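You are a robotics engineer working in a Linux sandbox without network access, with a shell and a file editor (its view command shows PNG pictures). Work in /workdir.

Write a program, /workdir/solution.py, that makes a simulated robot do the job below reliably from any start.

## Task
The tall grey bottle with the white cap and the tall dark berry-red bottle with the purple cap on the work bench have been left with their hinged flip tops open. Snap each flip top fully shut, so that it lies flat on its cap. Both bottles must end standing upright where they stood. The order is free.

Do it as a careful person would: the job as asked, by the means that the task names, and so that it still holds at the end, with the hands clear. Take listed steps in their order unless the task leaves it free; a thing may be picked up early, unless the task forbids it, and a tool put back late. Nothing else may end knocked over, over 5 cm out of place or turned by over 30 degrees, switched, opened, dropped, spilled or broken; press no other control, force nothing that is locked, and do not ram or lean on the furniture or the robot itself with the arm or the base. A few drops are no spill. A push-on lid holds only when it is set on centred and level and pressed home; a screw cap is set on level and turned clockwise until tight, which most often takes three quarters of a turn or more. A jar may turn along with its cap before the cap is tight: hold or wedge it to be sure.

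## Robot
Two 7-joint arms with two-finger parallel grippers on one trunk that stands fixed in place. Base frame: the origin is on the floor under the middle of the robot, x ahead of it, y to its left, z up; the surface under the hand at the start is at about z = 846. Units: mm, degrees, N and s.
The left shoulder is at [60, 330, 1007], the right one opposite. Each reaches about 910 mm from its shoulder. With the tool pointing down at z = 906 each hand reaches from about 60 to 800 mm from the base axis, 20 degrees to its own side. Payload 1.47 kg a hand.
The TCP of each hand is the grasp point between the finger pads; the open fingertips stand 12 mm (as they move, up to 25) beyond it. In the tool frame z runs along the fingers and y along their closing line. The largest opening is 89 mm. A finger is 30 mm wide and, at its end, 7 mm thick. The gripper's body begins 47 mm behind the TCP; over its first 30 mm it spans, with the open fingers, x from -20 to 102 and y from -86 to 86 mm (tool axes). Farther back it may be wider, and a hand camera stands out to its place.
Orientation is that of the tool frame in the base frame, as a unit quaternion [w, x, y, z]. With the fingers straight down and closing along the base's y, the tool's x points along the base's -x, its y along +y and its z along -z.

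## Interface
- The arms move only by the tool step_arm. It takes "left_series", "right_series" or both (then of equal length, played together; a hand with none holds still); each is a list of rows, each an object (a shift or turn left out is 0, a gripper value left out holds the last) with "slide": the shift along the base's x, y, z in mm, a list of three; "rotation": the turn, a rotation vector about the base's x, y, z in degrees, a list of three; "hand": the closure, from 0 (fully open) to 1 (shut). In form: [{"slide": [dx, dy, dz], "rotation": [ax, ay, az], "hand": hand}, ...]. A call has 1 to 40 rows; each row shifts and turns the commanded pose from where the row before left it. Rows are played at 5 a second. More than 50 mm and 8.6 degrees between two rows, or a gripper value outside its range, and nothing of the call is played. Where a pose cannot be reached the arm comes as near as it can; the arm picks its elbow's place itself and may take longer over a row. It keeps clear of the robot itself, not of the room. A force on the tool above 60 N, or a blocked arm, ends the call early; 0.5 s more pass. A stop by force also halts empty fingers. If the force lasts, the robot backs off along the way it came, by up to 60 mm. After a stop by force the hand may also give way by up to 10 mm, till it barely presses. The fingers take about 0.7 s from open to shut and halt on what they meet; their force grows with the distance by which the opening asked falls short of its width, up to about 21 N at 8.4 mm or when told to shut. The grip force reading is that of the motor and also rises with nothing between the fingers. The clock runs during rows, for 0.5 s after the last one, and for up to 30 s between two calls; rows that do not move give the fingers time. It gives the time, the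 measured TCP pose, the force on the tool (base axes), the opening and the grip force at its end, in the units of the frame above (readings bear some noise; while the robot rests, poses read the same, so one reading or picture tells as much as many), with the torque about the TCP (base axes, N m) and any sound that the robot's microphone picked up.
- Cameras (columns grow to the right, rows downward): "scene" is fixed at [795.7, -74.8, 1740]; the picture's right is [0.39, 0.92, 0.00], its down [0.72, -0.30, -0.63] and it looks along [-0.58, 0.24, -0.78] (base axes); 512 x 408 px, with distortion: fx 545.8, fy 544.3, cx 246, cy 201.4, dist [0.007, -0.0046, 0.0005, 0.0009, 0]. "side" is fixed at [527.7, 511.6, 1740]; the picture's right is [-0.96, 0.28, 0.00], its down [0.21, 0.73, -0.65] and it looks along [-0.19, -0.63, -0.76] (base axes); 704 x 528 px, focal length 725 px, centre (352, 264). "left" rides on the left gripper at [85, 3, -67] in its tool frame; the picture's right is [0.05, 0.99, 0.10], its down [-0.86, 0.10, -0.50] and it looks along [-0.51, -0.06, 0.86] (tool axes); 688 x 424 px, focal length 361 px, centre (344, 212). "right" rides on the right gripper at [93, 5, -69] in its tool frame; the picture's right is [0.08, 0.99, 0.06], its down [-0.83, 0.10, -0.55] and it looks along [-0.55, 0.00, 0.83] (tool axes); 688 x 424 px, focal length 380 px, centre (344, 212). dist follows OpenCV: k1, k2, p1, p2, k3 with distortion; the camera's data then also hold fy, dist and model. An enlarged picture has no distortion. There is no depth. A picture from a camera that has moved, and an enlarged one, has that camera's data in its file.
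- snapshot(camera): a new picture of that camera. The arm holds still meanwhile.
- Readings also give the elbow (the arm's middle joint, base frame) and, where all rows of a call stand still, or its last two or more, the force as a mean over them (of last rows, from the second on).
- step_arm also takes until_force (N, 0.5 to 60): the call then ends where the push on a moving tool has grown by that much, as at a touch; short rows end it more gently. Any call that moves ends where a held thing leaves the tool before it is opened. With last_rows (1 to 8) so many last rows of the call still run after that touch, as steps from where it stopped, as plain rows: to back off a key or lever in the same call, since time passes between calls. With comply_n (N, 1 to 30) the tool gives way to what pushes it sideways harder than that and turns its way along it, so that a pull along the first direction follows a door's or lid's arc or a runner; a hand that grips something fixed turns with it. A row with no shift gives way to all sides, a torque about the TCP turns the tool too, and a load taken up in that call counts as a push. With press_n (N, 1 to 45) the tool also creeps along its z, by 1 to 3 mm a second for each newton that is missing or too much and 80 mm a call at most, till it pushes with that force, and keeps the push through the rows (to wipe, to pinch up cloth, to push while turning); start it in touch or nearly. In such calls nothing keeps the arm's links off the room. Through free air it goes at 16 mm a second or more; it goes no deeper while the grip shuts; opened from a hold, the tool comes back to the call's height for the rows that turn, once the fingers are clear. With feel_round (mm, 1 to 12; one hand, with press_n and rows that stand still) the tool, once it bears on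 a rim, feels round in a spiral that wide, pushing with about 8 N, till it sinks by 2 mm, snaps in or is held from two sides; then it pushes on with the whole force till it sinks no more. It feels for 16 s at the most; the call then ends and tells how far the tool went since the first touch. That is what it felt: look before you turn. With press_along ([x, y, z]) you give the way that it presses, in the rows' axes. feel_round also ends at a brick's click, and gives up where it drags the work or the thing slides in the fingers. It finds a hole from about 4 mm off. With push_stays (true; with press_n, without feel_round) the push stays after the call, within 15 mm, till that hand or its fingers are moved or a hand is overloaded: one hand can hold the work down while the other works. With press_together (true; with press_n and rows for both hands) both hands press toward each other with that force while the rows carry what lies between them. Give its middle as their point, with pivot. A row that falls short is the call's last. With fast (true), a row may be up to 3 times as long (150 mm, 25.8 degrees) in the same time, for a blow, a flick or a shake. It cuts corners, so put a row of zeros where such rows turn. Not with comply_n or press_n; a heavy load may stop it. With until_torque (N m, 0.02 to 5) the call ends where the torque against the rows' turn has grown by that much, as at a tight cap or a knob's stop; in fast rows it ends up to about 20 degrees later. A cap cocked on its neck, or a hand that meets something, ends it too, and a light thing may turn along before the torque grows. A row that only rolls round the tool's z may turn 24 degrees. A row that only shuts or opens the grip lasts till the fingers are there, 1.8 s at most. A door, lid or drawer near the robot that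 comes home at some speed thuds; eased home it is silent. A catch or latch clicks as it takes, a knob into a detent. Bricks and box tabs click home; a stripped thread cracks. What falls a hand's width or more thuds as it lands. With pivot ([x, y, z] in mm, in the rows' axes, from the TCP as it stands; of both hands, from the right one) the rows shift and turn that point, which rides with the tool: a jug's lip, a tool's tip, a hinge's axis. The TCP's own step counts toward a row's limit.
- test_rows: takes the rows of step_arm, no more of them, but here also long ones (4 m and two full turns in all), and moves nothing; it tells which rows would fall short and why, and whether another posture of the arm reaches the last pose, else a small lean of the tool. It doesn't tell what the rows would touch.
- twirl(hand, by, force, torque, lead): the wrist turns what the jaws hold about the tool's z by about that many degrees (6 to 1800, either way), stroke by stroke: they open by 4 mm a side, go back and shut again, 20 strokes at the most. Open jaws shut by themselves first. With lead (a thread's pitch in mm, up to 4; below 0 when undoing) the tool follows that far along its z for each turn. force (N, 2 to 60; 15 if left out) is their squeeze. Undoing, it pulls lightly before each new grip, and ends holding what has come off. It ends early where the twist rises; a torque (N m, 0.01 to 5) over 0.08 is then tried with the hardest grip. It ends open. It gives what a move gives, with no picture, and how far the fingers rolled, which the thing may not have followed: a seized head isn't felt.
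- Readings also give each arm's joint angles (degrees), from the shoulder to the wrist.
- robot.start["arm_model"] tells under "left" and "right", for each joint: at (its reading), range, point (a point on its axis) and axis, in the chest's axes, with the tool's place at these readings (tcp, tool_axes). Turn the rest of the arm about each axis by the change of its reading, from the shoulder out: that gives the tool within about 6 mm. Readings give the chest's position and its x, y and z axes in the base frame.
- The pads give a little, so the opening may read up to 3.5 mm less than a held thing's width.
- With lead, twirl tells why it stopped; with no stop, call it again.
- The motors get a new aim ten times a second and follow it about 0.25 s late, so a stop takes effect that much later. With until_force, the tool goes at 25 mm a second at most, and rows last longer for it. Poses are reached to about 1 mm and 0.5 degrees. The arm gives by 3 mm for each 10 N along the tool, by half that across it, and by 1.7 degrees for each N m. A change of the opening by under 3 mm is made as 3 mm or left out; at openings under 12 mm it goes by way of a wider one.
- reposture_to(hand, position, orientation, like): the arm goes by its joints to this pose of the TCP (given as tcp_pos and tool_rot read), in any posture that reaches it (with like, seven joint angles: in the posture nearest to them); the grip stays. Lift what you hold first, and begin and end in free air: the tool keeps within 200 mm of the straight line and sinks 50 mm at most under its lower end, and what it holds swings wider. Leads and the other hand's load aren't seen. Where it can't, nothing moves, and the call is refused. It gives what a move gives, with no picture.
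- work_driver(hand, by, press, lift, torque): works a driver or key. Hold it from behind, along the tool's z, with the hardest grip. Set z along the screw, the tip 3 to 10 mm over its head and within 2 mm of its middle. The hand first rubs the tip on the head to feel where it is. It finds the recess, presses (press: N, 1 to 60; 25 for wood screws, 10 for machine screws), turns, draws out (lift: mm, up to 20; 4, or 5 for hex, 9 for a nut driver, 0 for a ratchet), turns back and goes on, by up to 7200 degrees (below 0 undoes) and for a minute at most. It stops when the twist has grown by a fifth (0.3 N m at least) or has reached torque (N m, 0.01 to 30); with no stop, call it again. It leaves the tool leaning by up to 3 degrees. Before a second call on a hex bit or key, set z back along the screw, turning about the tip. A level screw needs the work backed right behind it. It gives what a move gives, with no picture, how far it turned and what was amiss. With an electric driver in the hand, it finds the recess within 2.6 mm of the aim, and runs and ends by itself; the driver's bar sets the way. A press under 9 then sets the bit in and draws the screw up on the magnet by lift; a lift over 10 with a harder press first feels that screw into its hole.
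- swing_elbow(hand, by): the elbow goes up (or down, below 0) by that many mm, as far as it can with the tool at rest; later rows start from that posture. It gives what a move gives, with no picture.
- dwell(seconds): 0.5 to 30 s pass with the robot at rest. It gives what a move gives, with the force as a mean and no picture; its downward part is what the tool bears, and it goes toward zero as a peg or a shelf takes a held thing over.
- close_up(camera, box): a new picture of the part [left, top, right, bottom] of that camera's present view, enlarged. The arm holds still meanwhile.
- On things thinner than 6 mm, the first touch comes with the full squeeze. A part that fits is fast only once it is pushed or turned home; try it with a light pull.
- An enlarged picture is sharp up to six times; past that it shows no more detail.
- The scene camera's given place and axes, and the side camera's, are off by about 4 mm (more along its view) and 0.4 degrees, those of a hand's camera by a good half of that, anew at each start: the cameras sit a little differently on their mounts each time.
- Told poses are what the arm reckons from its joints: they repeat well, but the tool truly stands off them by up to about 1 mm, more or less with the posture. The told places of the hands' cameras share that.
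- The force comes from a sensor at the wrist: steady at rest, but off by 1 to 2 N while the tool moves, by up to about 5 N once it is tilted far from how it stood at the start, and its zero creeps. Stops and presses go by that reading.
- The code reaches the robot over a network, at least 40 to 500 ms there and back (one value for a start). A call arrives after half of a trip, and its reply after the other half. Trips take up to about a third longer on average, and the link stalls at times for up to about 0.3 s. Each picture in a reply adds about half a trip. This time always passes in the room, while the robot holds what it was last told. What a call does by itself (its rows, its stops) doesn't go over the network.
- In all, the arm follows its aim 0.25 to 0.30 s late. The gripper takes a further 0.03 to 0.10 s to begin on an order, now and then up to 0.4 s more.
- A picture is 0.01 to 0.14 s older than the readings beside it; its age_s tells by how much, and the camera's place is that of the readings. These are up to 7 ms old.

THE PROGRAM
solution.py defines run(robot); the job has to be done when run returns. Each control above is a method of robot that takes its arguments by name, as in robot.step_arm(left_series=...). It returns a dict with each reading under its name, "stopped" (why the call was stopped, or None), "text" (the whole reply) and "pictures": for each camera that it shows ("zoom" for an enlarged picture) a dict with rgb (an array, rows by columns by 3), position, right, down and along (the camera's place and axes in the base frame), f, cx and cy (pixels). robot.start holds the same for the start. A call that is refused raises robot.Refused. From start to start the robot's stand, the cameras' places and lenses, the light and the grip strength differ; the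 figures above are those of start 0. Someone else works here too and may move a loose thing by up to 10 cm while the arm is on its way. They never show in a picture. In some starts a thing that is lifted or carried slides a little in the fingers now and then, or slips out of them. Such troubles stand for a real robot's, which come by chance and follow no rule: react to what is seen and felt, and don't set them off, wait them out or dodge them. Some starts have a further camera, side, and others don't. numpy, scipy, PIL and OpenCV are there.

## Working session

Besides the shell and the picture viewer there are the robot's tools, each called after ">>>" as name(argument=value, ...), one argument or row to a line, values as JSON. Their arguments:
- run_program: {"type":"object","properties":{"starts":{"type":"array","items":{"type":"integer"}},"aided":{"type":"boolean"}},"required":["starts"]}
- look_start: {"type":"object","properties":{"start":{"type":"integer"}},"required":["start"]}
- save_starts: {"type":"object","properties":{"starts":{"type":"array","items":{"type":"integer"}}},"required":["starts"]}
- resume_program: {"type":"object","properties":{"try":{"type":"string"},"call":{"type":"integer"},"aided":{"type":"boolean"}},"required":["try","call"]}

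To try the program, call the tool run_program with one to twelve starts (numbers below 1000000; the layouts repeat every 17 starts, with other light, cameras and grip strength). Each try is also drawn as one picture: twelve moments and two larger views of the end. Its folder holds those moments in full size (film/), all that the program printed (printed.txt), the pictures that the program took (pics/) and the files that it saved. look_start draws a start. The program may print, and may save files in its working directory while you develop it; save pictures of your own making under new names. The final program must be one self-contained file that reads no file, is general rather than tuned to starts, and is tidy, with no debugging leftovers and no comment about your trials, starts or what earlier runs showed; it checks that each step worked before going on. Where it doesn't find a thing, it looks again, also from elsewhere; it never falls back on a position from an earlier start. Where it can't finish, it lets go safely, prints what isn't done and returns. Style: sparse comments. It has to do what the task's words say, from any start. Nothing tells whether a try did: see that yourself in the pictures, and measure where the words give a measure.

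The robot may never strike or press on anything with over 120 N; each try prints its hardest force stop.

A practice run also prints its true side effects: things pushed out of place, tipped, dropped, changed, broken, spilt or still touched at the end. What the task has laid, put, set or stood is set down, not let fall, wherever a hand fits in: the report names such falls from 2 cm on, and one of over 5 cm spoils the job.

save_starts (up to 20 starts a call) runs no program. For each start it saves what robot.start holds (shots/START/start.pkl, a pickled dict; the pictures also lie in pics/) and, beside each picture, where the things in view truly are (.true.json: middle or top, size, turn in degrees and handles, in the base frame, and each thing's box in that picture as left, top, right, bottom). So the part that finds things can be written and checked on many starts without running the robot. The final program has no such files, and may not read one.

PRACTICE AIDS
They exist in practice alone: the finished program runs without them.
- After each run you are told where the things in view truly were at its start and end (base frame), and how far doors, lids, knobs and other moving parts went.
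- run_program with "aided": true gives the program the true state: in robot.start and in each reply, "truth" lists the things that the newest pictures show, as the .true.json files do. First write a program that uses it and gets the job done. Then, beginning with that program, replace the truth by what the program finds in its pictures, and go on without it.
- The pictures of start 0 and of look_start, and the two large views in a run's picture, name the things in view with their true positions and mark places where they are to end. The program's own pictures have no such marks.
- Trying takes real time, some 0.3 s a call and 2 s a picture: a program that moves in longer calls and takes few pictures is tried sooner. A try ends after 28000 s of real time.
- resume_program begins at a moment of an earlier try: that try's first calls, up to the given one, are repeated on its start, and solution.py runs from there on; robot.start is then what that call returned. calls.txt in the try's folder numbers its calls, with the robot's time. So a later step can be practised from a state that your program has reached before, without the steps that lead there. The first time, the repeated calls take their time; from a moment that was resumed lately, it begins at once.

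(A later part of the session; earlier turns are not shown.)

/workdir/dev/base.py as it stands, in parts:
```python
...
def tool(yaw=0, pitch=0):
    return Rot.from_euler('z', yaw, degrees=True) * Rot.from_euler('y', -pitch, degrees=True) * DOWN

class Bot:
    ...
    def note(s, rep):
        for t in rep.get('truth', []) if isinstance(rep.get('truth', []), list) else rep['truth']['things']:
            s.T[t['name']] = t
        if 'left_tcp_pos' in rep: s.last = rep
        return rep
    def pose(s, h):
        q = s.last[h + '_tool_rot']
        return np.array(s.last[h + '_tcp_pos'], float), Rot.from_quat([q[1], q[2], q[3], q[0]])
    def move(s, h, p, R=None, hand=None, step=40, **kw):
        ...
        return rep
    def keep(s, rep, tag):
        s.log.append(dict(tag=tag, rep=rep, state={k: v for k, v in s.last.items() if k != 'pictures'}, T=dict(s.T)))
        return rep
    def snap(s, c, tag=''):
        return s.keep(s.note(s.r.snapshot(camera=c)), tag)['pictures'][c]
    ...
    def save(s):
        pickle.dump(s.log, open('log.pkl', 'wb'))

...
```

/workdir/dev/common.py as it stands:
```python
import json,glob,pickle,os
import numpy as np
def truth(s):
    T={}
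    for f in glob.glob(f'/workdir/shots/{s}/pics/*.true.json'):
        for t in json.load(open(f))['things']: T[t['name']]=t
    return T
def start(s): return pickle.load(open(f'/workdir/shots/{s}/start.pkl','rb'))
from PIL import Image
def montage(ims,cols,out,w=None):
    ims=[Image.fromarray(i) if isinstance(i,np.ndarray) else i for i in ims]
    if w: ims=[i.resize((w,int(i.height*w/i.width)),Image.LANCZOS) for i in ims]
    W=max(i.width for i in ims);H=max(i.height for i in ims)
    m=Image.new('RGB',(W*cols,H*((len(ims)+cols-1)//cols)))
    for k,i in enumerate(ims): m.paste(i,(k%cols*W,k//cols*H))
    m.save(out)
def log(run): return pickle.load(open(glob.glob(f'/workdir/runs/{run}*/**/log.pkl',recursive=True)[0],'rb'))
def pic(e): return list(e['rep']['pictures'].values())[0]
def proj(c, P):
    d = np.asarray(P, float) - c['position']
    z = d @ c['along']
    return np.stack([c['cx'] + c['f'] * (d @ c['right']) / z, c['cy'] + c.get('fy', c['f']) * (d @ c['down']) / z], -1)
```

```bash
cd /workdir; python3 - <<'E'
s=open('dev/base.py').read()
s=s.replace("    def keep(s","""    def go(s, h, p, yaw, pitch=0, hand=None, step=40):
        sg = 1 if h == 'left' else -1
        if not hasattr(s, 'yp'): s.yp = {}
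        p0, R0 = s.cmd[h]
        if h not in s.yp:
            rad = np.degrees(np.arctan2(p0[1] - sg * 330, p0[0] - 60))
            s.yp[h] = (360 * round((rad + sg * (s.last[h + '_joint angles'][6] + 180)) / 360), 0)
        y0, t0 = s.yp[h]; p = np.array(p, float)
        n = int(max(1, np.ceil(np.linalg.norm(p - p0) / step), np.ceil(np.hypot(yaw - y0, pitch - t0) / 7.5)))
        rows = []; pp, RR = p0, R0
        for k in np.arange(1, n + 1) / n:
            q = p0 + k * (p - p0); Q = tool(y0 + k * (yaw - y0), t0 + k * (pitch - t0))
            rv = np.degrees((Q * RR.inv()).as_rotvec()); m = int(np.ceil(np.linalg.norm(rv) / 8.5 + 1e-6))
            rows += [dict(slide=((q - pp) / m).tolist(), rotation=(rv / m).tolist(), **({} if hand is None else {'hand': hand}))] * m
            pp, RR = q, Q
        for i in range(0, len(rows), 40):
            rep = s.note(s.r.step_arm(**{h + '_series': rows[i:i + 40]}))
        s.yp[h] = (yaw, pitch)
        s.cmd[h] = s.pose(h) if rep['stopped'] or any('out of reach' in k for k in rep) else (pp, RR)
        return rep
    def keep(s""")
open('dev/base.py','w').write(s)
E
cat dev/base.py > solution.py; cat >> solution.py <<'E'

def run(robot):
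    b = Bot(robot)
    out = open('out.txt', 'w')
    rng = np.random.default_rng(int(robot.start['left_tcp_pos'][0] * 10))
    Z = np.array([0, 0, 1.])
    def P(*a, **k): print(*a, **k, file=out, flush=True)
    def chk(tag, rep):
        w = [v for k, v in rep.items() if 'reach' in k]
        if w or rep['stopped']: P(tag, w, rep['stopped'])
        return rep
    try:
        b.keep(robot.start, 'start')
        for h in ['left', 'right']:
            sg = 1 if h == 'left' else -1
            chk('home', b.go(h, [350, sg * 190, 1250], 0, 5))
            b.snap(h, 'survey')
        for h, n in [('right', 'conditioner'), ('left', 'shampoo')]:
            sg = 1 if h == 'left' else -1
            def get():
                t = b.T[n + ' bottle']
                return np.array(t['centre'][:2] + [t['foot_top_z'][1]])
            b.snap(h, 'survey')
            top = get()
            rad = top - [60, sg * 330, 0]; rad[2] = 0; rad /= np.linalg.norm(rad)
            def view(vy, back, up, pitch, pull, tag):
                d = np.array([np.cos(np.radians(sg * vy)), np.sin(np.radians(sg * vy)), 0])
                chk('view', b.go(h, top - back * d + up * Z - pull * rad, sg * vy, pitch, hand=0))
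                b.snap(h, n + tag)
                if np.abs(get() - top).max() > 3: P('MOVED', vy, get() - top)
            view(10, 90, 70, 20, 0, ' view'); view(65, 70, 65, 20, 10, ' view'); view(115, 30, 60, 5, 30, ' view')
            t = b.T[n + ' bottle']; f = b.T[n + ' flip top']
            true = get()
            err = rng.choice([-2., 2.], 3) * [1, 1, 1.5]
            top = true + err
            yaw = t['yaw'] - 90 + rng.choice([-5, 5])
            u = np.array([np.cos(np.radians(yaw)), np.sin(np.radians(yaw)), 0]); v = np.cross(Z, u)
            P(n[:4], 'yaw', yaw, 'a', f['now'], 'err u %.1f v %.1f w %.1f' % (err @ u, err @ v, err[2]))
            ty, lean = (yaw, 15) if sg * yaw > -10 else (yaw + sg * 180, -15)
            R = tool(ty, lean); tip = 25 * R.apply(Z)
            p0 = np.array(f['pivot'])
            hinge = top - 14.4 * u + 0.5 * Z
            C = lambda a: 29.26 * np.array([np.cos(np.radians(a + 16.9)), np.sin(np.radians(a + 16.9))])
            path = [C(62) - k * np.array([1, -0.2]) for k in [21, 15, 12, 9, 6, 3]] + [C(a) for a in [62, 56, 50, 44, 36, 28]]
            W = lambda c: hinge + c[0] * u + c[1] * Z - tip
            chk('hover', b.go(h, W(path[0]) + 15 * Z, ty, lean))
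            b.snap(h, n + ' hover')
            b.move(h, W(path[0]) + 15 * Z, hand=1)
            b.snap(h, n + ' hovershut')
            for c in path:
                rep = chk('path', b.move(h, W(c), step=1.5))
                f = b.T[n + ' flip top']
                P('%.0f/%+.0f/%.1f' % (f['now'], (f['pivot'] - p0) @ u, rep[h + '_force'][2]), end=' ')
            b.move(h, W(c) + 8 * Z, step=1)
            chk('up', b.move(h, W(c) + 30 * Z - 15 * u, step=5))
            f = b.T[n + ' flip top']
            P('end', f['now'], f['pivot'] - p0)
            top = true
            view(65, 70, 65, 20, 10, ' half')
            chk('home', b.go(h, [330, sg * 300, 1230], 0, 0))
    finally:
        b.save()
E
```

```text
(no output)
```

>>> run_program(
  starts=[2,19,36,53,70,87,13,17],
  aided=true,
)

```text
start 2: the program ran to its end; ended at 83 s after 60 calls; force stops 0; side effects: none; picture: runs/007_start2/film.png
truly, at the start (base frame, mm): shampoo flip top middle [561.0, 118.0, 1089.0], turned to 76.3 degrees (shut 0.0, open 150.0); conditioner flip top middle [567.0, -118.0, 1084.0], turned to 65.0 degrees (shut 0.0, open 150.0); conditioner bottle middle [579.0, -116.0, 956.0], turned 99.0 degrees; shampoo bottle middle [574.0, 126.0, 958.0], turned 121.0 degrees
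truly, at the end (base frame, mm): shampoo flip top middle [572.0, 124.0, 1083.0], turned to 20.8 degrees (shut 0.0, open 150.0); conditioner flip top middle [577.0, -116.0, 1079.0], turned to 22.7 degrees (shut 0.0, open 150.0); shampoo bottle middle [574.0, 126.0, 958.0], turned 121.0 degrees; conditioner bottle middle [579.0, -116.0, 956.0], turned 99.0 degrees
truly, parts that move: shampoo flip top turns from 0 (shut) to 150 (open) degrees: 76.3 at the start, 20.8 to 76.3 on the way, 20.8 at the end; conditioner flip top turns from 0 (shut) to 150 (open) degrees: 65 at the start, 22.7 to 65 on the way, 22.7 at the end; nail lamp start button slides from 0 (shut) to 2 (open) mm: -0 at the start, -0 to -0 on the way, -0 at the end; face steamer switch turns from -12 (shut) to 12 (open) degrees: -12 at the start, -12 to -12 on the way, -12 at the end; roller set switch turns from -12 (shut) to 12 (open) degrees: -12 at the start, -12 to -12 on the way, -12 at the end; roller set lid turns from 0 (shut) to 105 (open) degrees: -0 at the start, -0 to -0 on the way, -0 at the end; wax warmer dial turns from 0 (shut) to 180 (open) degrees: 0 at the start, 0 to 0 on the way, 0 at the end

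start 19: the program ran to its end; ended at 82 s after 60 calls; force stops 0; side effects: none; picture: runs/007_start19/film.png
truly, at the start (base frame, mm): shampoo flip top middle [561.0, 118.0, 1089.0], turned to 76.3 degrees (shut 0.0, open 150.0); conditioner flip top middle [567.0, -118.0, 1084.0], turned to 65.0 degrees (shut 0.0, open 150.0); conditioner bottle middle [579.0, -116.0, 956.0], turned 99.0 degrees
truly, at the end (base frame, mm): shampoo flip top middle [572.0, 124.0, 1083.0], turned to 20.4 degrees (shut 0.0, open 150.0); conditioner flip top middle [573.0, -117.0, 1082.0], turned to 39.1 degrees (shut 0.0, open 150.0); shampoo bottle middle [574.0, 126.0, 958.0], turned 121.0 degrees; conditioner bottle middle [579.0, -116.0, 956.0], turned 99.0 degrees
truly, parts that move: shampoo flip top turns from 0 (shut) to 150 (open) degrees: 76.3 at the start, 20.4 to 76.3 on the way, 20.4 at the end; conditioner flip top turns from 0 (shut) to 150 (open) degrees: 65 at the start, 39.1 to 65 on the way, 39.1 at the end; nail lamp start button slides from 0 (shut) to 2 (open) mm: -0 at the start, -0 to -0 on the way, -0 at the end; face steamer switch turns from -12 (shut) to 12 (open) degrees: -12 at the start, -12 to -12 on the way, -12 at the end; roller set switch turns from -12 (shut) to 12 (open) degrees: -12 at the start, -12 to -12 on the way, -12 at the end; roller set lid turns from 0 (shut) to 105 (open) degrees: -0 at the start, -0 to -0 on the way, -0 at the end; wax warmer dial turns from 0 (shut) to 180 (open) degrees: 0 at the start, 0 to 0 on the way, 0 at the end

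start 36: the program ran to its end; ended at 106 s after 61 calls; force stops 0; side effects: none; picture: runs/007_start36/film.png
truly, at the start (base frame, mm): shampoo flip top middle [561.0, 118.0, 1089.0], turned to 76.3 degrees (shut 0.0, open 150.0); conditioner flip top middle [567.0, -118.0, 1084.0], turned to 65.0 degrees (shut 0.0, open 150.0)
truly, at the end (base frame, mm): shampoo flip top middle [571.0, 124.0, 1084.0], turned to 22.5 degrees (shut 0.0, open 150.0); conditioner flip top middle [576.0, -116.0, 1079.0], turned to 23.5 degrees (shut 0.0, open 150.0); shampoo bottle middle [574.0, 126.0, 958.0], turned 121.0 degrees; conditioner bottle middle [579.0, -116.0, 956.0], turned 99.0 degrees
truly, parts that move: shampoo flip top turns from 0 (shut) to 150 (open) degrees: 76.3 at the start, 22.5 to 76.3 on the way, 22.5 at the end; conditioner flip top turns from 0 (shut) to 150 (open) degrees: 65 at the start, 23.5 to 65 on the way, 23.5 at the end; nail lamp start button slides from 0 (shut) to 2 (open) mm: -0 at the start, -0 to -0 on the way, -0 at the end; face steamer switch turns from -12 (shut) to 12 (open) degrees: -12 at the start, -12 to -12 on the way, -12 at the end; roller set switch turns from -12 (shut) to 12 (open) degrees: -12 at the start, -12 to -12 on the way, -12 at the end; roller set lid turns from 0 (shut) to 105 (open) degrees: -0 at the start, -0 to -0 on the way, -0 at the end; wax warmer dial turns from 0 (shut) to 180 (open) degrees: 0 at the start, 0 to 0 on the way, 0 at the end

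start 53: the program ran to its end; ended at 97 s after 60 calls; force stops 0; side effects: none; picture: runs/007_start53/film.png
truly, at the start (base frame, mm): shampoo flip top middle [561.0, 118.0, 1089.0], turned to 76.3 degrees (shut 0.0, open 150.0); conditioner flip top middle [567.0, -118.0, 1084.0], turned to 65.0 degrees (shut 0.0, open 150.0); shampoo bottle middle [574.0, 126.0, 958.0], turned 121.0 degrees; conditioner bottle middle [579.0, -116.0, 956.0], turned 99.0 degrees
truly, at the end (base frame, mm): shampoo flip top middle [569.0, 123.0, 1086.0], turned to 35.6 degrees (shut 0.0, open 150.0); conditioner flip top middle [576.0, -116.0, 1079.0], turned to 25.6 degrees (shut 0.0, open 150.0); shampoo bottle middle [574.0, 126.0, 958.0], turned 121.0 degrees; conditioner bottle middle [579.0, -116.0, 956.0], turned 99.0 degrees
truly, parts that move: shampoo flip top turns from 0 (shut) to 150 (open) degrees: 76.3 at the start, 35.6 to 76.3 on the way, 35.6 at the end; conditioner flip top turns from 0 (shut) to 150 (open) degrees: 65 at the start, 25.6 to 65 on the way, 25.6 at the end; nail lamp start button slides from 0 (shut) to 2 (open) mm: -0 at the start, -0 to -0 on the way, -0 at the end; face steamer switch turns from -12 (shut) to 12 (open) degrees: -12 at the start, -12 to -12 on the way, -12 at the end; roller set switch turns from -12 (shut) to 12 (open) degrees: -12 at the start, -12 to -12 on the way, -12 at the end; roller set lid turns from 0 (shut) to 105 (open) degrees: -0 at the start, -0 to -0 on the way, -0 at the end; wax warmer dial turns from 0 (shut) to 180 (open) degrees: 0 at the start, 0 to 0 on the way, 0 at the end

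start 70: the program ran to its end; ended at 99 s after 60 calls; force stops 0; side effects: none; picture: runs/007_start70/film.png
truly, at the start (base frame, mm): shampoo flip top middle [561.0, 118.0, 1089.0], turned to 76.3 degrees (shut 0.0, open 150.0); conditioner flip top middle [567.0, -118.0, 1084.0], turned to 65.0 degrees (shut 0.0, open 150.0); shampoo bottle middle [574.0, 126.0, 958.0], turned 121.0 degrees; conditioner bottle middle [579.0, -116.0, 956.0], turned 99.0 degrees
truly, at the end (base frame, mm): shampoo flip top middle [571.0, 124.0, 1084.0], turned to 23.9 degrees (shut 0.0, open 150.0); conditioner flip top middle [576.0, -116.0, 1079.0], turned to 25.2 degrees (shut 0.0, open 150.0); shampoo bottle middle [574.0, 126.0, 958.0], turned 121.0 degrees; conditioner bottle middle [579.0, -116.0, 956.0], turned 99.0 degrees
truly, parts that move: shampoo flip top turns from 0 (shut) to 150 (open) degrees: 76.3 at the start, 23.9 to 76.3 on the way, 23.9 at the end; conditioner flip top turns from 0 (shut) to 150 (open) degrees: 65 at the start, 25.2 to 65 on the way, 25.2 at the end; nail lamp start button slides from 0 (shut) to 2 (open) mm: -0 at the start, -0 to -0 on the way, -0 at the end; face steamer switch turns from -12 (shut) to 12 (open) degrees: -12 at the start, -12 to -12 on the way, -12 at the end; roller set switch turns from -12 (shut) to 12 (open) degrees: -12 at the start, -12 to -12 on the way, -12 at the end; roller set lid turns from 0 (shut) to 105 (open) degrees: -0 at the start, -0 to -0 on the way, -0 at the end; wax warmer dial turns from 0 (shut) to 180 (open) degrees: 0 at the start, 0 to 0 on the way, 0 at the end

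start 87: the program ran to its end; ended at 90 s after 61 calls; force stops 0; side effects: none; picture: runs/007_start87/film.png
truly, at the start (base frame, mm): shampoo flip top middle [561.0, 118.0, 1089.0], turned to 76.3 degrees (shut 0.0, open 150.0); conditioner flip top middle [567.0, -118.0, 1084.0], turned to 65.0 degrees (shut 0.0, open 150.0); conditioner bottle middle [579.0, -116.0, 956.0], turned 99.0 degrees
truly, at the end (base frame, mm): shampoo flip top middle [570.0, 123.0, 1086.0], turned to 34.1 degrees (shut 0.0, open 150.0); conditioner flip top middle [577.0, -116.0, 1079.0], turned to 23.0 degrees (shut 0.0, open 150.0); shampoo bottle middle [574.0, 126.0, 958.0], turned 121.0 degrees; conditioner bottle middle [579.0, -116.0, 956.0], turned 99.0 degrees
truly, parts that move: shampoo flip top turns from 0 (shut) to 150 (open) degrees: 76.3 at the start, 34.1 to 76.3 on the way, 34.1 at the end; conditioner flip top turns from 0 (shut) to 150 (open) degrees: 65 at the start, 23 to 65 on the way, 23 at the end; nail lamp start button slides from 0 (shut) to 2 (open) mm: -0 at the start, -0 to -0 on the way, -0 at the end; face steamer switch turns from -12 (shut) to 12 (open) degrees: -12 at the start, -12 to -12 on the way, -12 at the end; roller set switch turns from -12 (shut) to 12 (open) degrees: -12 at the start, -12 to -12 on the way, -12 at the end; roller set lid turns from 0 (shut) to 105 (open) degrees: -0 at the start, -0 to -0 on the way, -0 at the end; wax warmer dial turns from 0 (shut) to 180 (open) degrees: 0 at the start, 0 to 0 on the way, 0 at the end

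start 13: the program ran to its end; ended at 102 s after 61 calls; force stops 0; side effects: none; picture: runs/007_start13/film.png
truly, at the start (base frame, mm): shampoo flip top middle [492.0, 85.0, 1105.0], turned to 72.7 degrees (shut 0.0, open 150.0); conditioner flip top middle [495.0, -141.0, 1100.0], turned to 70.7 degrees (shut 0.0, open 150.0); conditioner bottle middle [509.0, -143.0, 972.0], turned 81.0 degrees
truly, at the end (base frame, mm): shampoo flip top middle [502.0, 92.0, 1098.0], turned to 17.3 degrees (shut 0.0, open 150.0); conditioner flip top middle [506.0, -143.0, 1094.0], turned to 21.0 degrees (shut 0.0, open 150.0); conditioner bottle middle [509.0, -143.0, 972.0], turned 81.0 degrees; shampoo bottle middle [504.0, 93.0, 974.0], turned 126.0 degrees
truly, parts that move: shampoo flip top turns from 0 (shut) to 150 (open) degrees: 72.7 at the start, 17.3 to 72.7 on the way, 17.3 at the end; conditioner flip top turns from 0 (shut) to 150 (open) degrees: 70.7 at the start, 21 to 70.7 on the way, 21 at the end; nail lamp start button slides from 0 (shut) to 2 (open) mm: -0 at the start, -0 to -0 on the way, -0 at the end; face steamer switch turns from -12 (shut) to 12 (open) degrees: -12 at the start, -12 to -12 on the way, -12 at the end; roller set switch turns from -12 (shut) to 12 (open) degrees: -12 at the start, -12 to -12 on the way, -12 at the end; roller set lid turns from 0 (shut) to 105 (open) degrees: -0 at the start, -0 to -0 on the way, -0 at the end; wax warmer dial turns from 0 (shut) to 180 (open) degrees: 0 at the start, 0 to 0 on the way, 0 at the end

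start 17: the program ran to its end; ended at 81 s after 60 calls; force stops 0; side effects: none; picture: runs/007_start17/film.png
truly, at the start (base frame, mm): shampoo flip top middle [458.0, 206.0, 1092.0], turned to 70.1 degrees (shut 0.0, open 150.0); conditioner flip top middle [510.0, -55.0, 1087.0], turned to 75.3 degrees (shut 0.0, open 150.0); conditioner bottle middle [517.0, -42.0, 959.0], turned 155.0 degrees; shampoo bottle middle [469.0, 197.0, 961.0], turned 49.0 degrees
truly, at the end (base frame, mm): shampoo flip top middle [464.0, 201.0, 1090.0], turned to 39.1 degrees (shut 0.0, open 150.0); conditioner flip top middle [516.0, -44.0, 1081.0], turned to 19.1 degrees (shut 0.0, open 150.0); shampoo bottle middle [468.0, 197.0, 961.0], turned 49.0 degrees; conditioner bottle middle [517.0, -42.0, 959.0], turned 155.0 degrees
truly, parts that move: shampoo flip top turns from 0 (shut) to 150 (open) degrees: 70.1 at the start, 39.1 to 70.1 on the way, 39.1 at the end; conditioner flip top turns from 0 (shut) to 150 (open) degrees: 75.3 at the start, 19.1 to 75.3 on the way, 19.1 at the end; nail lamp start button slides from 0 (shut) to 2 (open) mm: -0 at the start, -0 to -0 on the way, -0 at the end; face steamer switch turns from -12 (shut) to 12 (open) degrees: -12 at the start, -12 to -12 on the way, -12 at the end; roller set switch turns from -12 (shut) to 12 (open) degrees: -12 at the start, -12 to -12 on the way, -12 at the end; roller set lid turns from 0 (shut) to 105 (open) degrees: -0 at the start, -0 to -0 on the way, -0 at the end; wax warmer dial turns from 0 (shut) to 180 (open) degrees: 0 at the start, 0 to 0 on the way, 0 at the end
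```

```bash
cd /workdir; tail -n 40 runs/007*/out.txt
```

```text
==> runs/007_start13/out.txt <==
cond yaw -4.0 a 70.7 err u -2.1 v 1.9 w -3.0
71/+0/0.3 71/+0/0.3 71/+0/0.3 69/+0/1.7 58/-1/0.1 55/+0/0.8 49/+0/0.6 47/+0/0.4 40/+0/0.5 35/+0/0.2 29/+0/0.5 21/+0/0.3 end 21.0 [0. 0. 0.]
sham yaw 31.0 a 72.7 err u 0.7 v -2.7 w -3.0
73/+0/-0.1 73/+0/-0.1 70/+1/0.3 54/+0/-0.1 54/+0/-0.1 50/+0/-0.1 46/+0/0.0 44/+0/0.0 36/+0/0.3 32/+0/0.2 24/+0/0.1 17/+0/0.1 end 17.3 [0. 0. 0.]

==> runs/007_start17/out.txt <==
cond yaw 60.0 a 75.3 err u 0.7 v 2.7 w -3.0
75/+0/0.3 75/+0/0.4 74/+0/0.7 69/+0/1.4 63/-1/1.8 51/+0/-0.1 49/+0/-0.1 47/+0/0.1 39/+0/0.4 35/+0/0.3 26/+0/0.3 19/+0/0.2 end 19.1 [0. 0. 0.]
sham yaw -36.0 a 70.1 err u -2.8 v 0.4 w 3.0
70/+0/-0.1 70/+0/-0.2 70/+0/0.0 70/+0/-0.1 70/+0/0.0 70/+0/-0.1 70/+0/0.1 70/+0/-0.3 70/+0/-0.3 65/+0/1.6 44/-7/-0.2 39/-1/-0.6 end 39.1 [-1.  0.  0.]

==> runs/007_start19/out.txt <==
cond yaw 4.0 a 65.0 err u 1.9 v -2.1 w 3.0
65/+0/0.4 65/+0/0.0 65/+0/0.0 65/+0/0.0 65/+0/-0.1 65/+0/0.0 65/+0/0.1 65/+0/-0.1 65/+0/0.3 62/+0/0.7 45/+3/-0.2 39/+0/0.1 end 39.1 [0. 0. 0.]
sham yaw 26.0 a 76.3 err u 2.7 v 0.9 w -3.0
76/+0/0.3 76/+0/-0.2 76/+0/0.3 74/+0/0.2 63/-2/2.3 54/-1/0.3 50/-1/0.0 46/-1/0.4 40/-1/0.3 36/-1/0.5 30/-1/0.2 20/-1/0.1 end 20.4 [-1.  0.  0.]

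==> runs/007_start2/out.txt <==
cond yaw 14.0 a 65.0 err u 1.5 v -2.4 w -3.0
65/+0/-0.3 65/+0/0.0 65/+0/-0.3 65/+0/0.0 65/+0/0.2 62/+0/0.9 55/+0/0.1 51/+0/0.3 42/+0/-0.4 39/+0/0.2 32/+0/-0.2 23/+0/-0.1 end 22.7 [0. 0. 0.]
sham yaw 26.0 a 76.3 err u 0.9 v -2.7 w -3.0
76/+0/0.3 76/+0/-0.4 76/+0/-0.4 74/-1/2.1 68/-1/2.5 53/-4/1.2 50/-1/0.0 47/-1/-0.1 42/-1/0.0 36/-1/-0.2 29/-1/0.2 23/-1/0.1 end 20.8 [-1.  0.  0.]

==> runs/007_start36/out.txt <==
cond yaw 14.0 a 65.0 err u 1.5 v -2.4 w -3.0
65/+0/1.1 65/+0/1.1 65/+0/1.1 65/+0/1.0 65/+0/1.0 61/+0/1.2 54/+1/1.2 50/+0/1.1 43/+0/1.1 38/+0/1.1 32/+0/1.1 24/+0/1.3 end 23.5 [0. 0. 0.]
sham yaw 26.0 a 76.3 err u 0.9 v -2.7 w -3.0
76/+0/0.5 76/+0/0.2 76/+0/-0.1 72/+0/1.7 59/-4/1.4 56/-1/-0.2 54/-1/0.1 48/-1/-0.1 42/-1/-0.1 37/-1/0.0 30/-1/0.0 23/-1/0.3 end 22.5 [-1.  0.  0.]

==> runs/007_start53/out.txt <==
cond yaw 14.0 a 65.0 err u 2.4 v 1.5 w -3.0
65/+0/0.0 65/+0/0.1 65/+0/0.2 65/+0/0.0 65/+0/-0.1 62/+0/-0.1 57/+0/1.0 49/+0/-0.1 46/+0/-0.3 42/+0/0.0 34/+0/0.0 26/+0/0.0 end 25.6 [0. 0. 0.]
sham yaw 36.0 a 76.3 err u 2.8 v 0.4 w 3.0
76/+0/-0.1 76/+0/-0.1 76/+0/0.2 76/+0/0.0 76/+0/0.0 76/+0/0.0 76/+0/0.0 72/-1/1.9 50/+7/0.2 50/-1/0.0 44/+0/0.2 36/+0/0.1 end 35.6 [0. 0. 0.]

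==> runs/007_start70/out.txt <==
cond yaw 4.0 a 65.0 err u 2.1 v 1.9 w -3.0
65/+0/0.4 65/+0/0.1 65/+0/0.2 65/+0/0.0 65/+0/0.2 64/+0/-0.1 58/+0/1.1 51/+0/0.4 46/+0/0.2 40/+0/0.3 31/+0/0.2 25/+0/0.3 end 25.2 [0. 0. 0.]
sham yaw 26.0 a 76.3 err u 2.7 v 0.9 w -3.0
76/+0/0.3 76/+0/0.0 76/+0/0.1 76/+0/0.1 71/+0/1.9 64/-1/2.1 48/-4/0.1 48/+0/0.2 45/-1/0.2 40/-1/0.3 32/-1/0.3 24/-1/0.1 end 23.9 [-1.  0.  0.]

==> runs/007_start87/out.txt <==
cond yaw 4.0 a 65.0 err u 1.9 v -2.1 w -3.0
65/+0/0.2 65/+0/0.3 65/+0/0.4 65/+0/0.2 65/+0/0.3 64/+0/1.2 57/+0/0.4 51/+0/0.5 44/+0/0.2 41/+0/0.3 33/+0/0.4 23/+0/0.4 end 23.0 [0. 0. 0.]
sham yaw 26.0 a 76.3 err u 2.7 v 0.9 w 3.0
76/+0/-0.6 76/+0/-0.8 76/+0/-1.0 76/+0/-0.5 76/+0/-0.5 76/+0/-0.3 76/+0/-0.9 75/+0/1.2 49/+6/-0.2 49/+0/-0.8 46/-1/-0.4 34/-1/-0.7 end 34.1 [-1.  0.  0.]
```

```bash
cd /workdir/dev; cat > vis.py <<'E'
from collections import namedtuple

import cv2
import numpy as np
from scipy.ndimage import gaussian_filter1d, maximum_filter, uniform_filter1d
from scipy.spatial.transform import Rotation

UP = np.array([0.0, 0.0, 1.0])

# Solids are stacks of ellipses: (height over the cap's top, half depth, half width).
CAP = [(-21.0, 14.0, 18.5), (-1.0, 14.0, 18.5), (0.0, 13.0, 17.5)]
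LID = [(0.5, 13.5, 18.0), (1.0, 14.0, 18.5), (7.5, 14.0, 18.5), (9.0, 12.5, 17.0)]
HINGE = np.array([-14.4, 0.0, 0.5])
BODIES = {
    "grey": [(-230, 14, 24), (-224, 16, 26), (-170, 18, 29.3), (-125, 18.5, 30), (-80, 17.8, 29), (-40, 16, 26), (-21, 13.5, 18)],
    "berry-red": [(-225, 16, 26), (-219, 18, 29), (-170, 20, 32.3), (-125, 20.5, 33), (-80, 19.8, 32), (-40, 17.6, 28.5), (-21, 13.5, 18)],
}
TOP_HEIGHTS = (1060.0, 1075.0, 1090.0)

# heading: the way from the hinge to the lid's tab; lid: how far it is open.
Bottle = namedtuple("Bottle", "x y z heading lid scale")


def level(angle):
    return np.array([np.cos(np.radians(angle)), np.sin(np.radians(angle)), 0.0])


def turn(axis, angle):
    return Rotation.from_rotvec(np.radians(angle) * np.asarray(axis, float))


def ramp(value, zero, one):
    return np.clip((value - zero) / (one - zero), 0.0, 1.0)


def sample(image, pixels):
    grid = np.asarray(pixels, np.float32)
    return cv2.remap(image, grid, None, cv2.INTER_LINEAR, borderMode=cv2.BORDER_REPLICATE)


class View:
    """A picture with its pinhole camera."""

    def __init__(self, picture):
        self.position = np.array(picture["position"], float)
        self.axes = np.array([picture[k] for k in ("right", "down", "along")], float)
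        self.f = picture["f"]
        self.centre = np.array([picture["cx"], picture["cy"]])
        rgb = picture["rgb"]
        if picture.get("dist") is not None:
            ideal = np.array([[self.f, 0, self.centre[0]], [0, self.f, self.centre[1]], [0, 0, 1]])
            real = ideal.copy()
            real[1, 1] = picture.get("fy", self.f)
            rgb = cv2.undistort(rgb, real, np.array(picture["dist"], float), None, ideal)
        self.rgb = cv2.GaussianBlur(rgb.astype(np.float32) / 255, (0, 0), 0.7)
        self.lab = cv2.cvtColor(self.rgb, cv2.COLOR_RGB2Lab)

    def project(self, points, mount=np.zeros(6)):
        local = (points - self.position) @ self.axes.T - mount[:3]
        local = local + np.cross(local, np.radians(mount[3:]))
        return self.centre + self.f * local[..., :2] / np.maximum(local[..., 2:], 1.0)

    def shows(self, pixels, margin=3):
        return np.all((pixels > margin) & (pixels < np.array(self.rgb.shape[1::-1]) - margin), axis=-1)

    def likeness(self, name):
        r, g, b = np.moveaxis(np.log(cv2.GaussianBlur(self.rgb, (0, 0), 1.0) + 0.03), -1, 0)
        if name == "berry-red":
            body = ramp(r - g, 0.5, 0.9) * ramp(b - g, 0.0, 0.25) * ramp(r - b, 0.1, 0.35)
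            return body, ramp(b - g, 0.2, 0.4) * ramp(b - r, -0.05, 0.1)
        neutral = ramp(np.abs(b - (r + g) / 2), 0.25, 0.12) * ramp(np.abs(r - g), 0.3, 0.18)
        light = g - np.percentile(g, 98)
        slope = np.hypot(*np.gradient(g))
        body = neutral * ramp(light, -1.6, -1.2) * ramp(light, -0.05, -0.2) * ramp(slope, 0.06, 0.02)
        return body, neutral * ramp(light, -0.6, -0.25)


def candidates(views, name, count=3):
    """Places where an upright column has the bottle's colours in all views, best first."""
    xs, ys = np.arange(340.0, 760.0, 6.0), np.arange(-420.0, 420.0, 6.0)
    tops = np.stack(np.meshgrid(xs, ys, TOP_HEIGHTS, indexing="ij"), -1)
    shape, tops = tops.shape[:3], tops.reshape(-1, 1, 3)
    column = tops + np.outer(np.linspace(-210, -45, 9), UP)
    score = np.zeros(len(tops))
    for view in views:
        body, cap = view.likeness(name)
        across = np.cross(tops - view.position, UP)
        across *= 42 / (np.linalg.norm(across, axis=-1, keepdims=True) + 1e-6)

        def seen(image, points):
            pixels = view.project(points)
            return sample(image, pixels) * view.shows(pixels)

        beside = (seen(body, column + across) + seen(body, column - across)) / 2
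        inside = np.mean([seen(body, column + k * across) for k in (-0.25, 0.0, 0.25)], axis=0)
        match = np.mean(inside * (1 - beside), axis=1)
        score += match * (1 + 0.5 * seen(cap, tops - 10 * UP)[:, 0])
    peaks = np.flatnonzero(score == maximum_filter(score.reshape(shape), 11).ravel())
    peaks = peaks[np.argsort(-score[peaks])][:count]
    return [(tops[k, 0], score[k]) for k in peaks]


def place(bottle, points, on_lid):
    """Model points in the base frame."""
    if on_lid:
        points = HINGE + turn((0, 1, 0), -bottle.lid).apply(points - HINGE)
    return np.array(bottle[:3]) + bottle.scale * turn(UP, bottle.heading).apply(points)


def solid(rings):
    t = np.linspace(0, 2 * np.pi, 40, endpoint=False)
    return np.vstack([np.c_[depth * np.cos(t), width * np.sin(t), np.full_like(t, z)] for z, depth, width in rings])


def outline(view, name, bottle, mount, parts):
    """For each part (0 body, 1 cap, 2 lid): model points on its free outline and their normals in the picture."""
    hulls = []
    for part, rings in enumerate((BODIES[name], CAP, LID)):
        points = solid(rings)
        pixels = view.project(place(bottle, points, part == 2), mount)
        order = cv2.convexHull(pixels.astype(np.float32), returnPoints=False)[:, 0]
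        order = np.append(order, order[0])
        sides = np.diff(pixels[order], axis=0)
        lengths = np.linalg.norm(sides, axis=1) + 1e-9
        hulls.append((points[order], pixels[order], lengths, sides[:, ::-1] * (1, -1) / lengths[:, None]))
    for part in parts:
        points, pixels, lengths, normals = hulls[part]
        run = np.append(0, np.cumsum(lengths))
        at = np.interp(np.linspace(0, run[-1], (70, 40, 40)[part], endpoint=False), run, np.arange(len(run)))
        k, rest = at.astype(int), (at % 1)[:, None]
        spots = pixels[k] + rest * (pixels[k + 1] - pixels[k])
        free = view.shows(spots)
        for other in {1, 2} - {part}:
            _, corners, _, outward = hulls[other]
            free &= np.max(spots @ outward.T - np.sum(corners[:-1] * outward, axis=1), axis=1) > 2
        if free.any():
            yield part, (points[k] + rest * (points[k + 1] - points[k]))[free], spots[free], normals[k][free]


def find_edges(view, name, bottle, mount, parts, reach):
    """Seeks, within reach pixels across the outline, where each part's own colour ends."""
    steps = np.arange(-reach - 6, reach + 6.1, 0.5)
    for part, points, spots, normals in outline(view, name, bottle, mount, parts):
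        heights = np.linspace(-85, -45, 9) if part == 0 else np.linspace(-24, -6, 9)
        axis = view.project(place(bottle, np.outer(heights, UP), False), mount)
        colour = np.median(sample(view.lab, axis[None])[0], axis=0)
        profile = sample(view.lab, spots[:, None] + steps[:, None] * normals[:, None])
        spread = np.array([30.0, 1, 1]) * (1, *[6 + 0.35 * np.hypot(*colour[1:])] * 2)
        own = np.exp(-0.5 * np.sum(((profile - colour) / spread) ** 2, axis=-1))
        own = np.roll(uniform_filter1d(own, 7, axis=1), 7, axis=1)
        edge = np.linalg.norm(gaussian_filter1d(profile, 1.2, axis=1, order=1), axis=-1) * 2
        edge = edge / (edge + 4)
        peak = edge == maximum_filter(edge, (1, 5))
        score = (peak * edge * own * np.exp(-0.5 * (steps / reach) ** 2))[:, 12:-12]
        best = score.argmax(axis=1)
        rows = np.arange(len(best))
        a, b, c = (edge[rows, best + 12 + d] for d in (-1, 0, 1))
        offset = steps[best + 12] + 0.5 * np.clip((c - a) / (4 * b - 2 * a - 2 * c + 1e-9), -0.5, 0.5)
        yield part, points, spots + offset[:, None] * normals, normals, offset, score[rows, best]


def refine(views, name, bottle, reaches, parts=(0, 1, 2), mount=np.zeros(6), free_mount=False):
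    """Draws the model's outline onto the edges. mount is the error of the camera on its bracket."""
    state = np.concatenate([bottle, mount])
    slack = np.array([100, 100, 100, 100, 100, 0.01] + [1.5, 1.5, 2.5, 0.15, 0.15, 0.15])
    count = 12 if free_mount else 6
    for reach in reaches:
        found = [(view, *edges) for view in views
                 for edges in find_edges(view, name, Bottle(*state[:6]), state[6:], parts, reach)]
        if not found:
            break

        def misfit(s):
            return np.concatenate([np.sum((view.project(place(Bottle(*s[:6]), points, part == 2), s[6:]) - goal) * normals, axis=1)
                                   for view, part, points, goal, normals, _, _ in found])

        error = misfit(state)
        slope = np.stack([(misfit(state + 1e-3 * e) - error) / 1e-3 for e in np.eye(12)[:count]], axis=1)
        trust = np.concatenate([f[-1] for f in found])
        pull = np.concatenate([np.zeros(5), [1 - state[5]], -state[6:]])[:count] / slack[:count] ** 2
        step = np.zeros(count)
        for tolerance in (reach, reach / 2, reach / 4, reach / 4):
            weighted = slope.T * trust / (1 + ((error + slope @ step) / tolerance) ** 2) ** 2
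            step = np.linalg.solve(weighted @ slope + np.diag(slack[:count] ** -2.0), pull - weighted @ error)
        state[:count] += step
    return Bottle(*state[:6]), state[6:]


def agreement(view, name, bottle, mount, parts=(0, 1, 2), reach=2):
    """The share of the outline that lies on an edge."""
    hits = [ramp(score, 0.05, 0.3) for *_, score in find_edges(view, name, bottle, mount, parts, reach)]
    return float(np.concatenate(hits).mean()) if hits else 0.0
E
cat > ev.py <<'E'
from common import *
import vis,cv2
from vis import *
NAME={'shampoo':'grey','conditioner':'berry-red'}
def true_bottle(T,n):
    t=T[n+' bottle'];f=T[n+' flip top']
    return Bottle(t['centre'][0],t['centre'][1],(t['foot_top_z'][1]+f['pivot'][2]-0.5)/2,t['yaw']-90,f['now'],1.0)
def draw(p,name,b,mount=np.zeros(6),k=3,box=None):
    v=View(p); im=cv2.resize(p['rgb'],None,fx=k,fy=k,interpolation=cv2.INTER_CUBIC)
    S=[]
    for part,pts,spots,nor in outline(v,name,b,mount,(0,1,2)):
        for s in spots: cv2.circle(im,tuple(np.round((s+.5)*k-.5).astype(int)),1,[(0,255,0),(255,255,0),(255,0,0)][part],-1)
        S.append(spots)
    S=np.vstack(S); c=(S.min(0)+S.max(0))/2
    w,h=box or (80,150)
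    im=cv2.getRectSubPix(im,(2*w*k,2*h*k),tuple(c*k))
    return im[::-1,::-1].copy()
E
python3 -c "
from ev import *
L=log('007_start2/'[:-1]+'')
ims=[]
for n in NAME:
    E=[e for e in L if e['tag']==n+' view']
    b=true_bottle(E[0]['T'],n)
    V=[View(pic(e)) for e in E]
    b2,m=refine(V,NAME[n],b,[8,6,4,3,3],free_mount=True)
    print(np.round(b,2),np.round(b2,2),m.round(2),[agreement(v,NAME[n],b2,m) for v in V])
    ims+=[draw(pic(e),NAME[n],b2,m) for e in E]
montage(ims,3,'m.png')
"
```

```text
[5.74000e+02 1.26000e+02 1.07325e+03 3.10000e+01 7.63000e+01 1.00000e+00] [5.73980e+02 1.25810e+02 1.07809e+03 3.17600e+01 8.36300e+01 1.00000e+00] [ 1.04 -0.24  0.11 -0.02 -0.03 -0.08] [0.771551416912198, 0.7468775221337491, 0.5501848929922077]
[ 5.79000e+02 -1.16000e+02  1.06875e+03  9.00000e+00  6.50000e+01
  1.00000e+00] [ 5.8014e+02 -1.1525e+02  1.0713e+03  1.0060e+01  6.5700e+01  1.0000e+00] [-0.72 -0.3  -0.44 -0.04 -0.04 -0.01] [0.8231245006342155, 0.7806285960377513, 0.7720560715846865]
```

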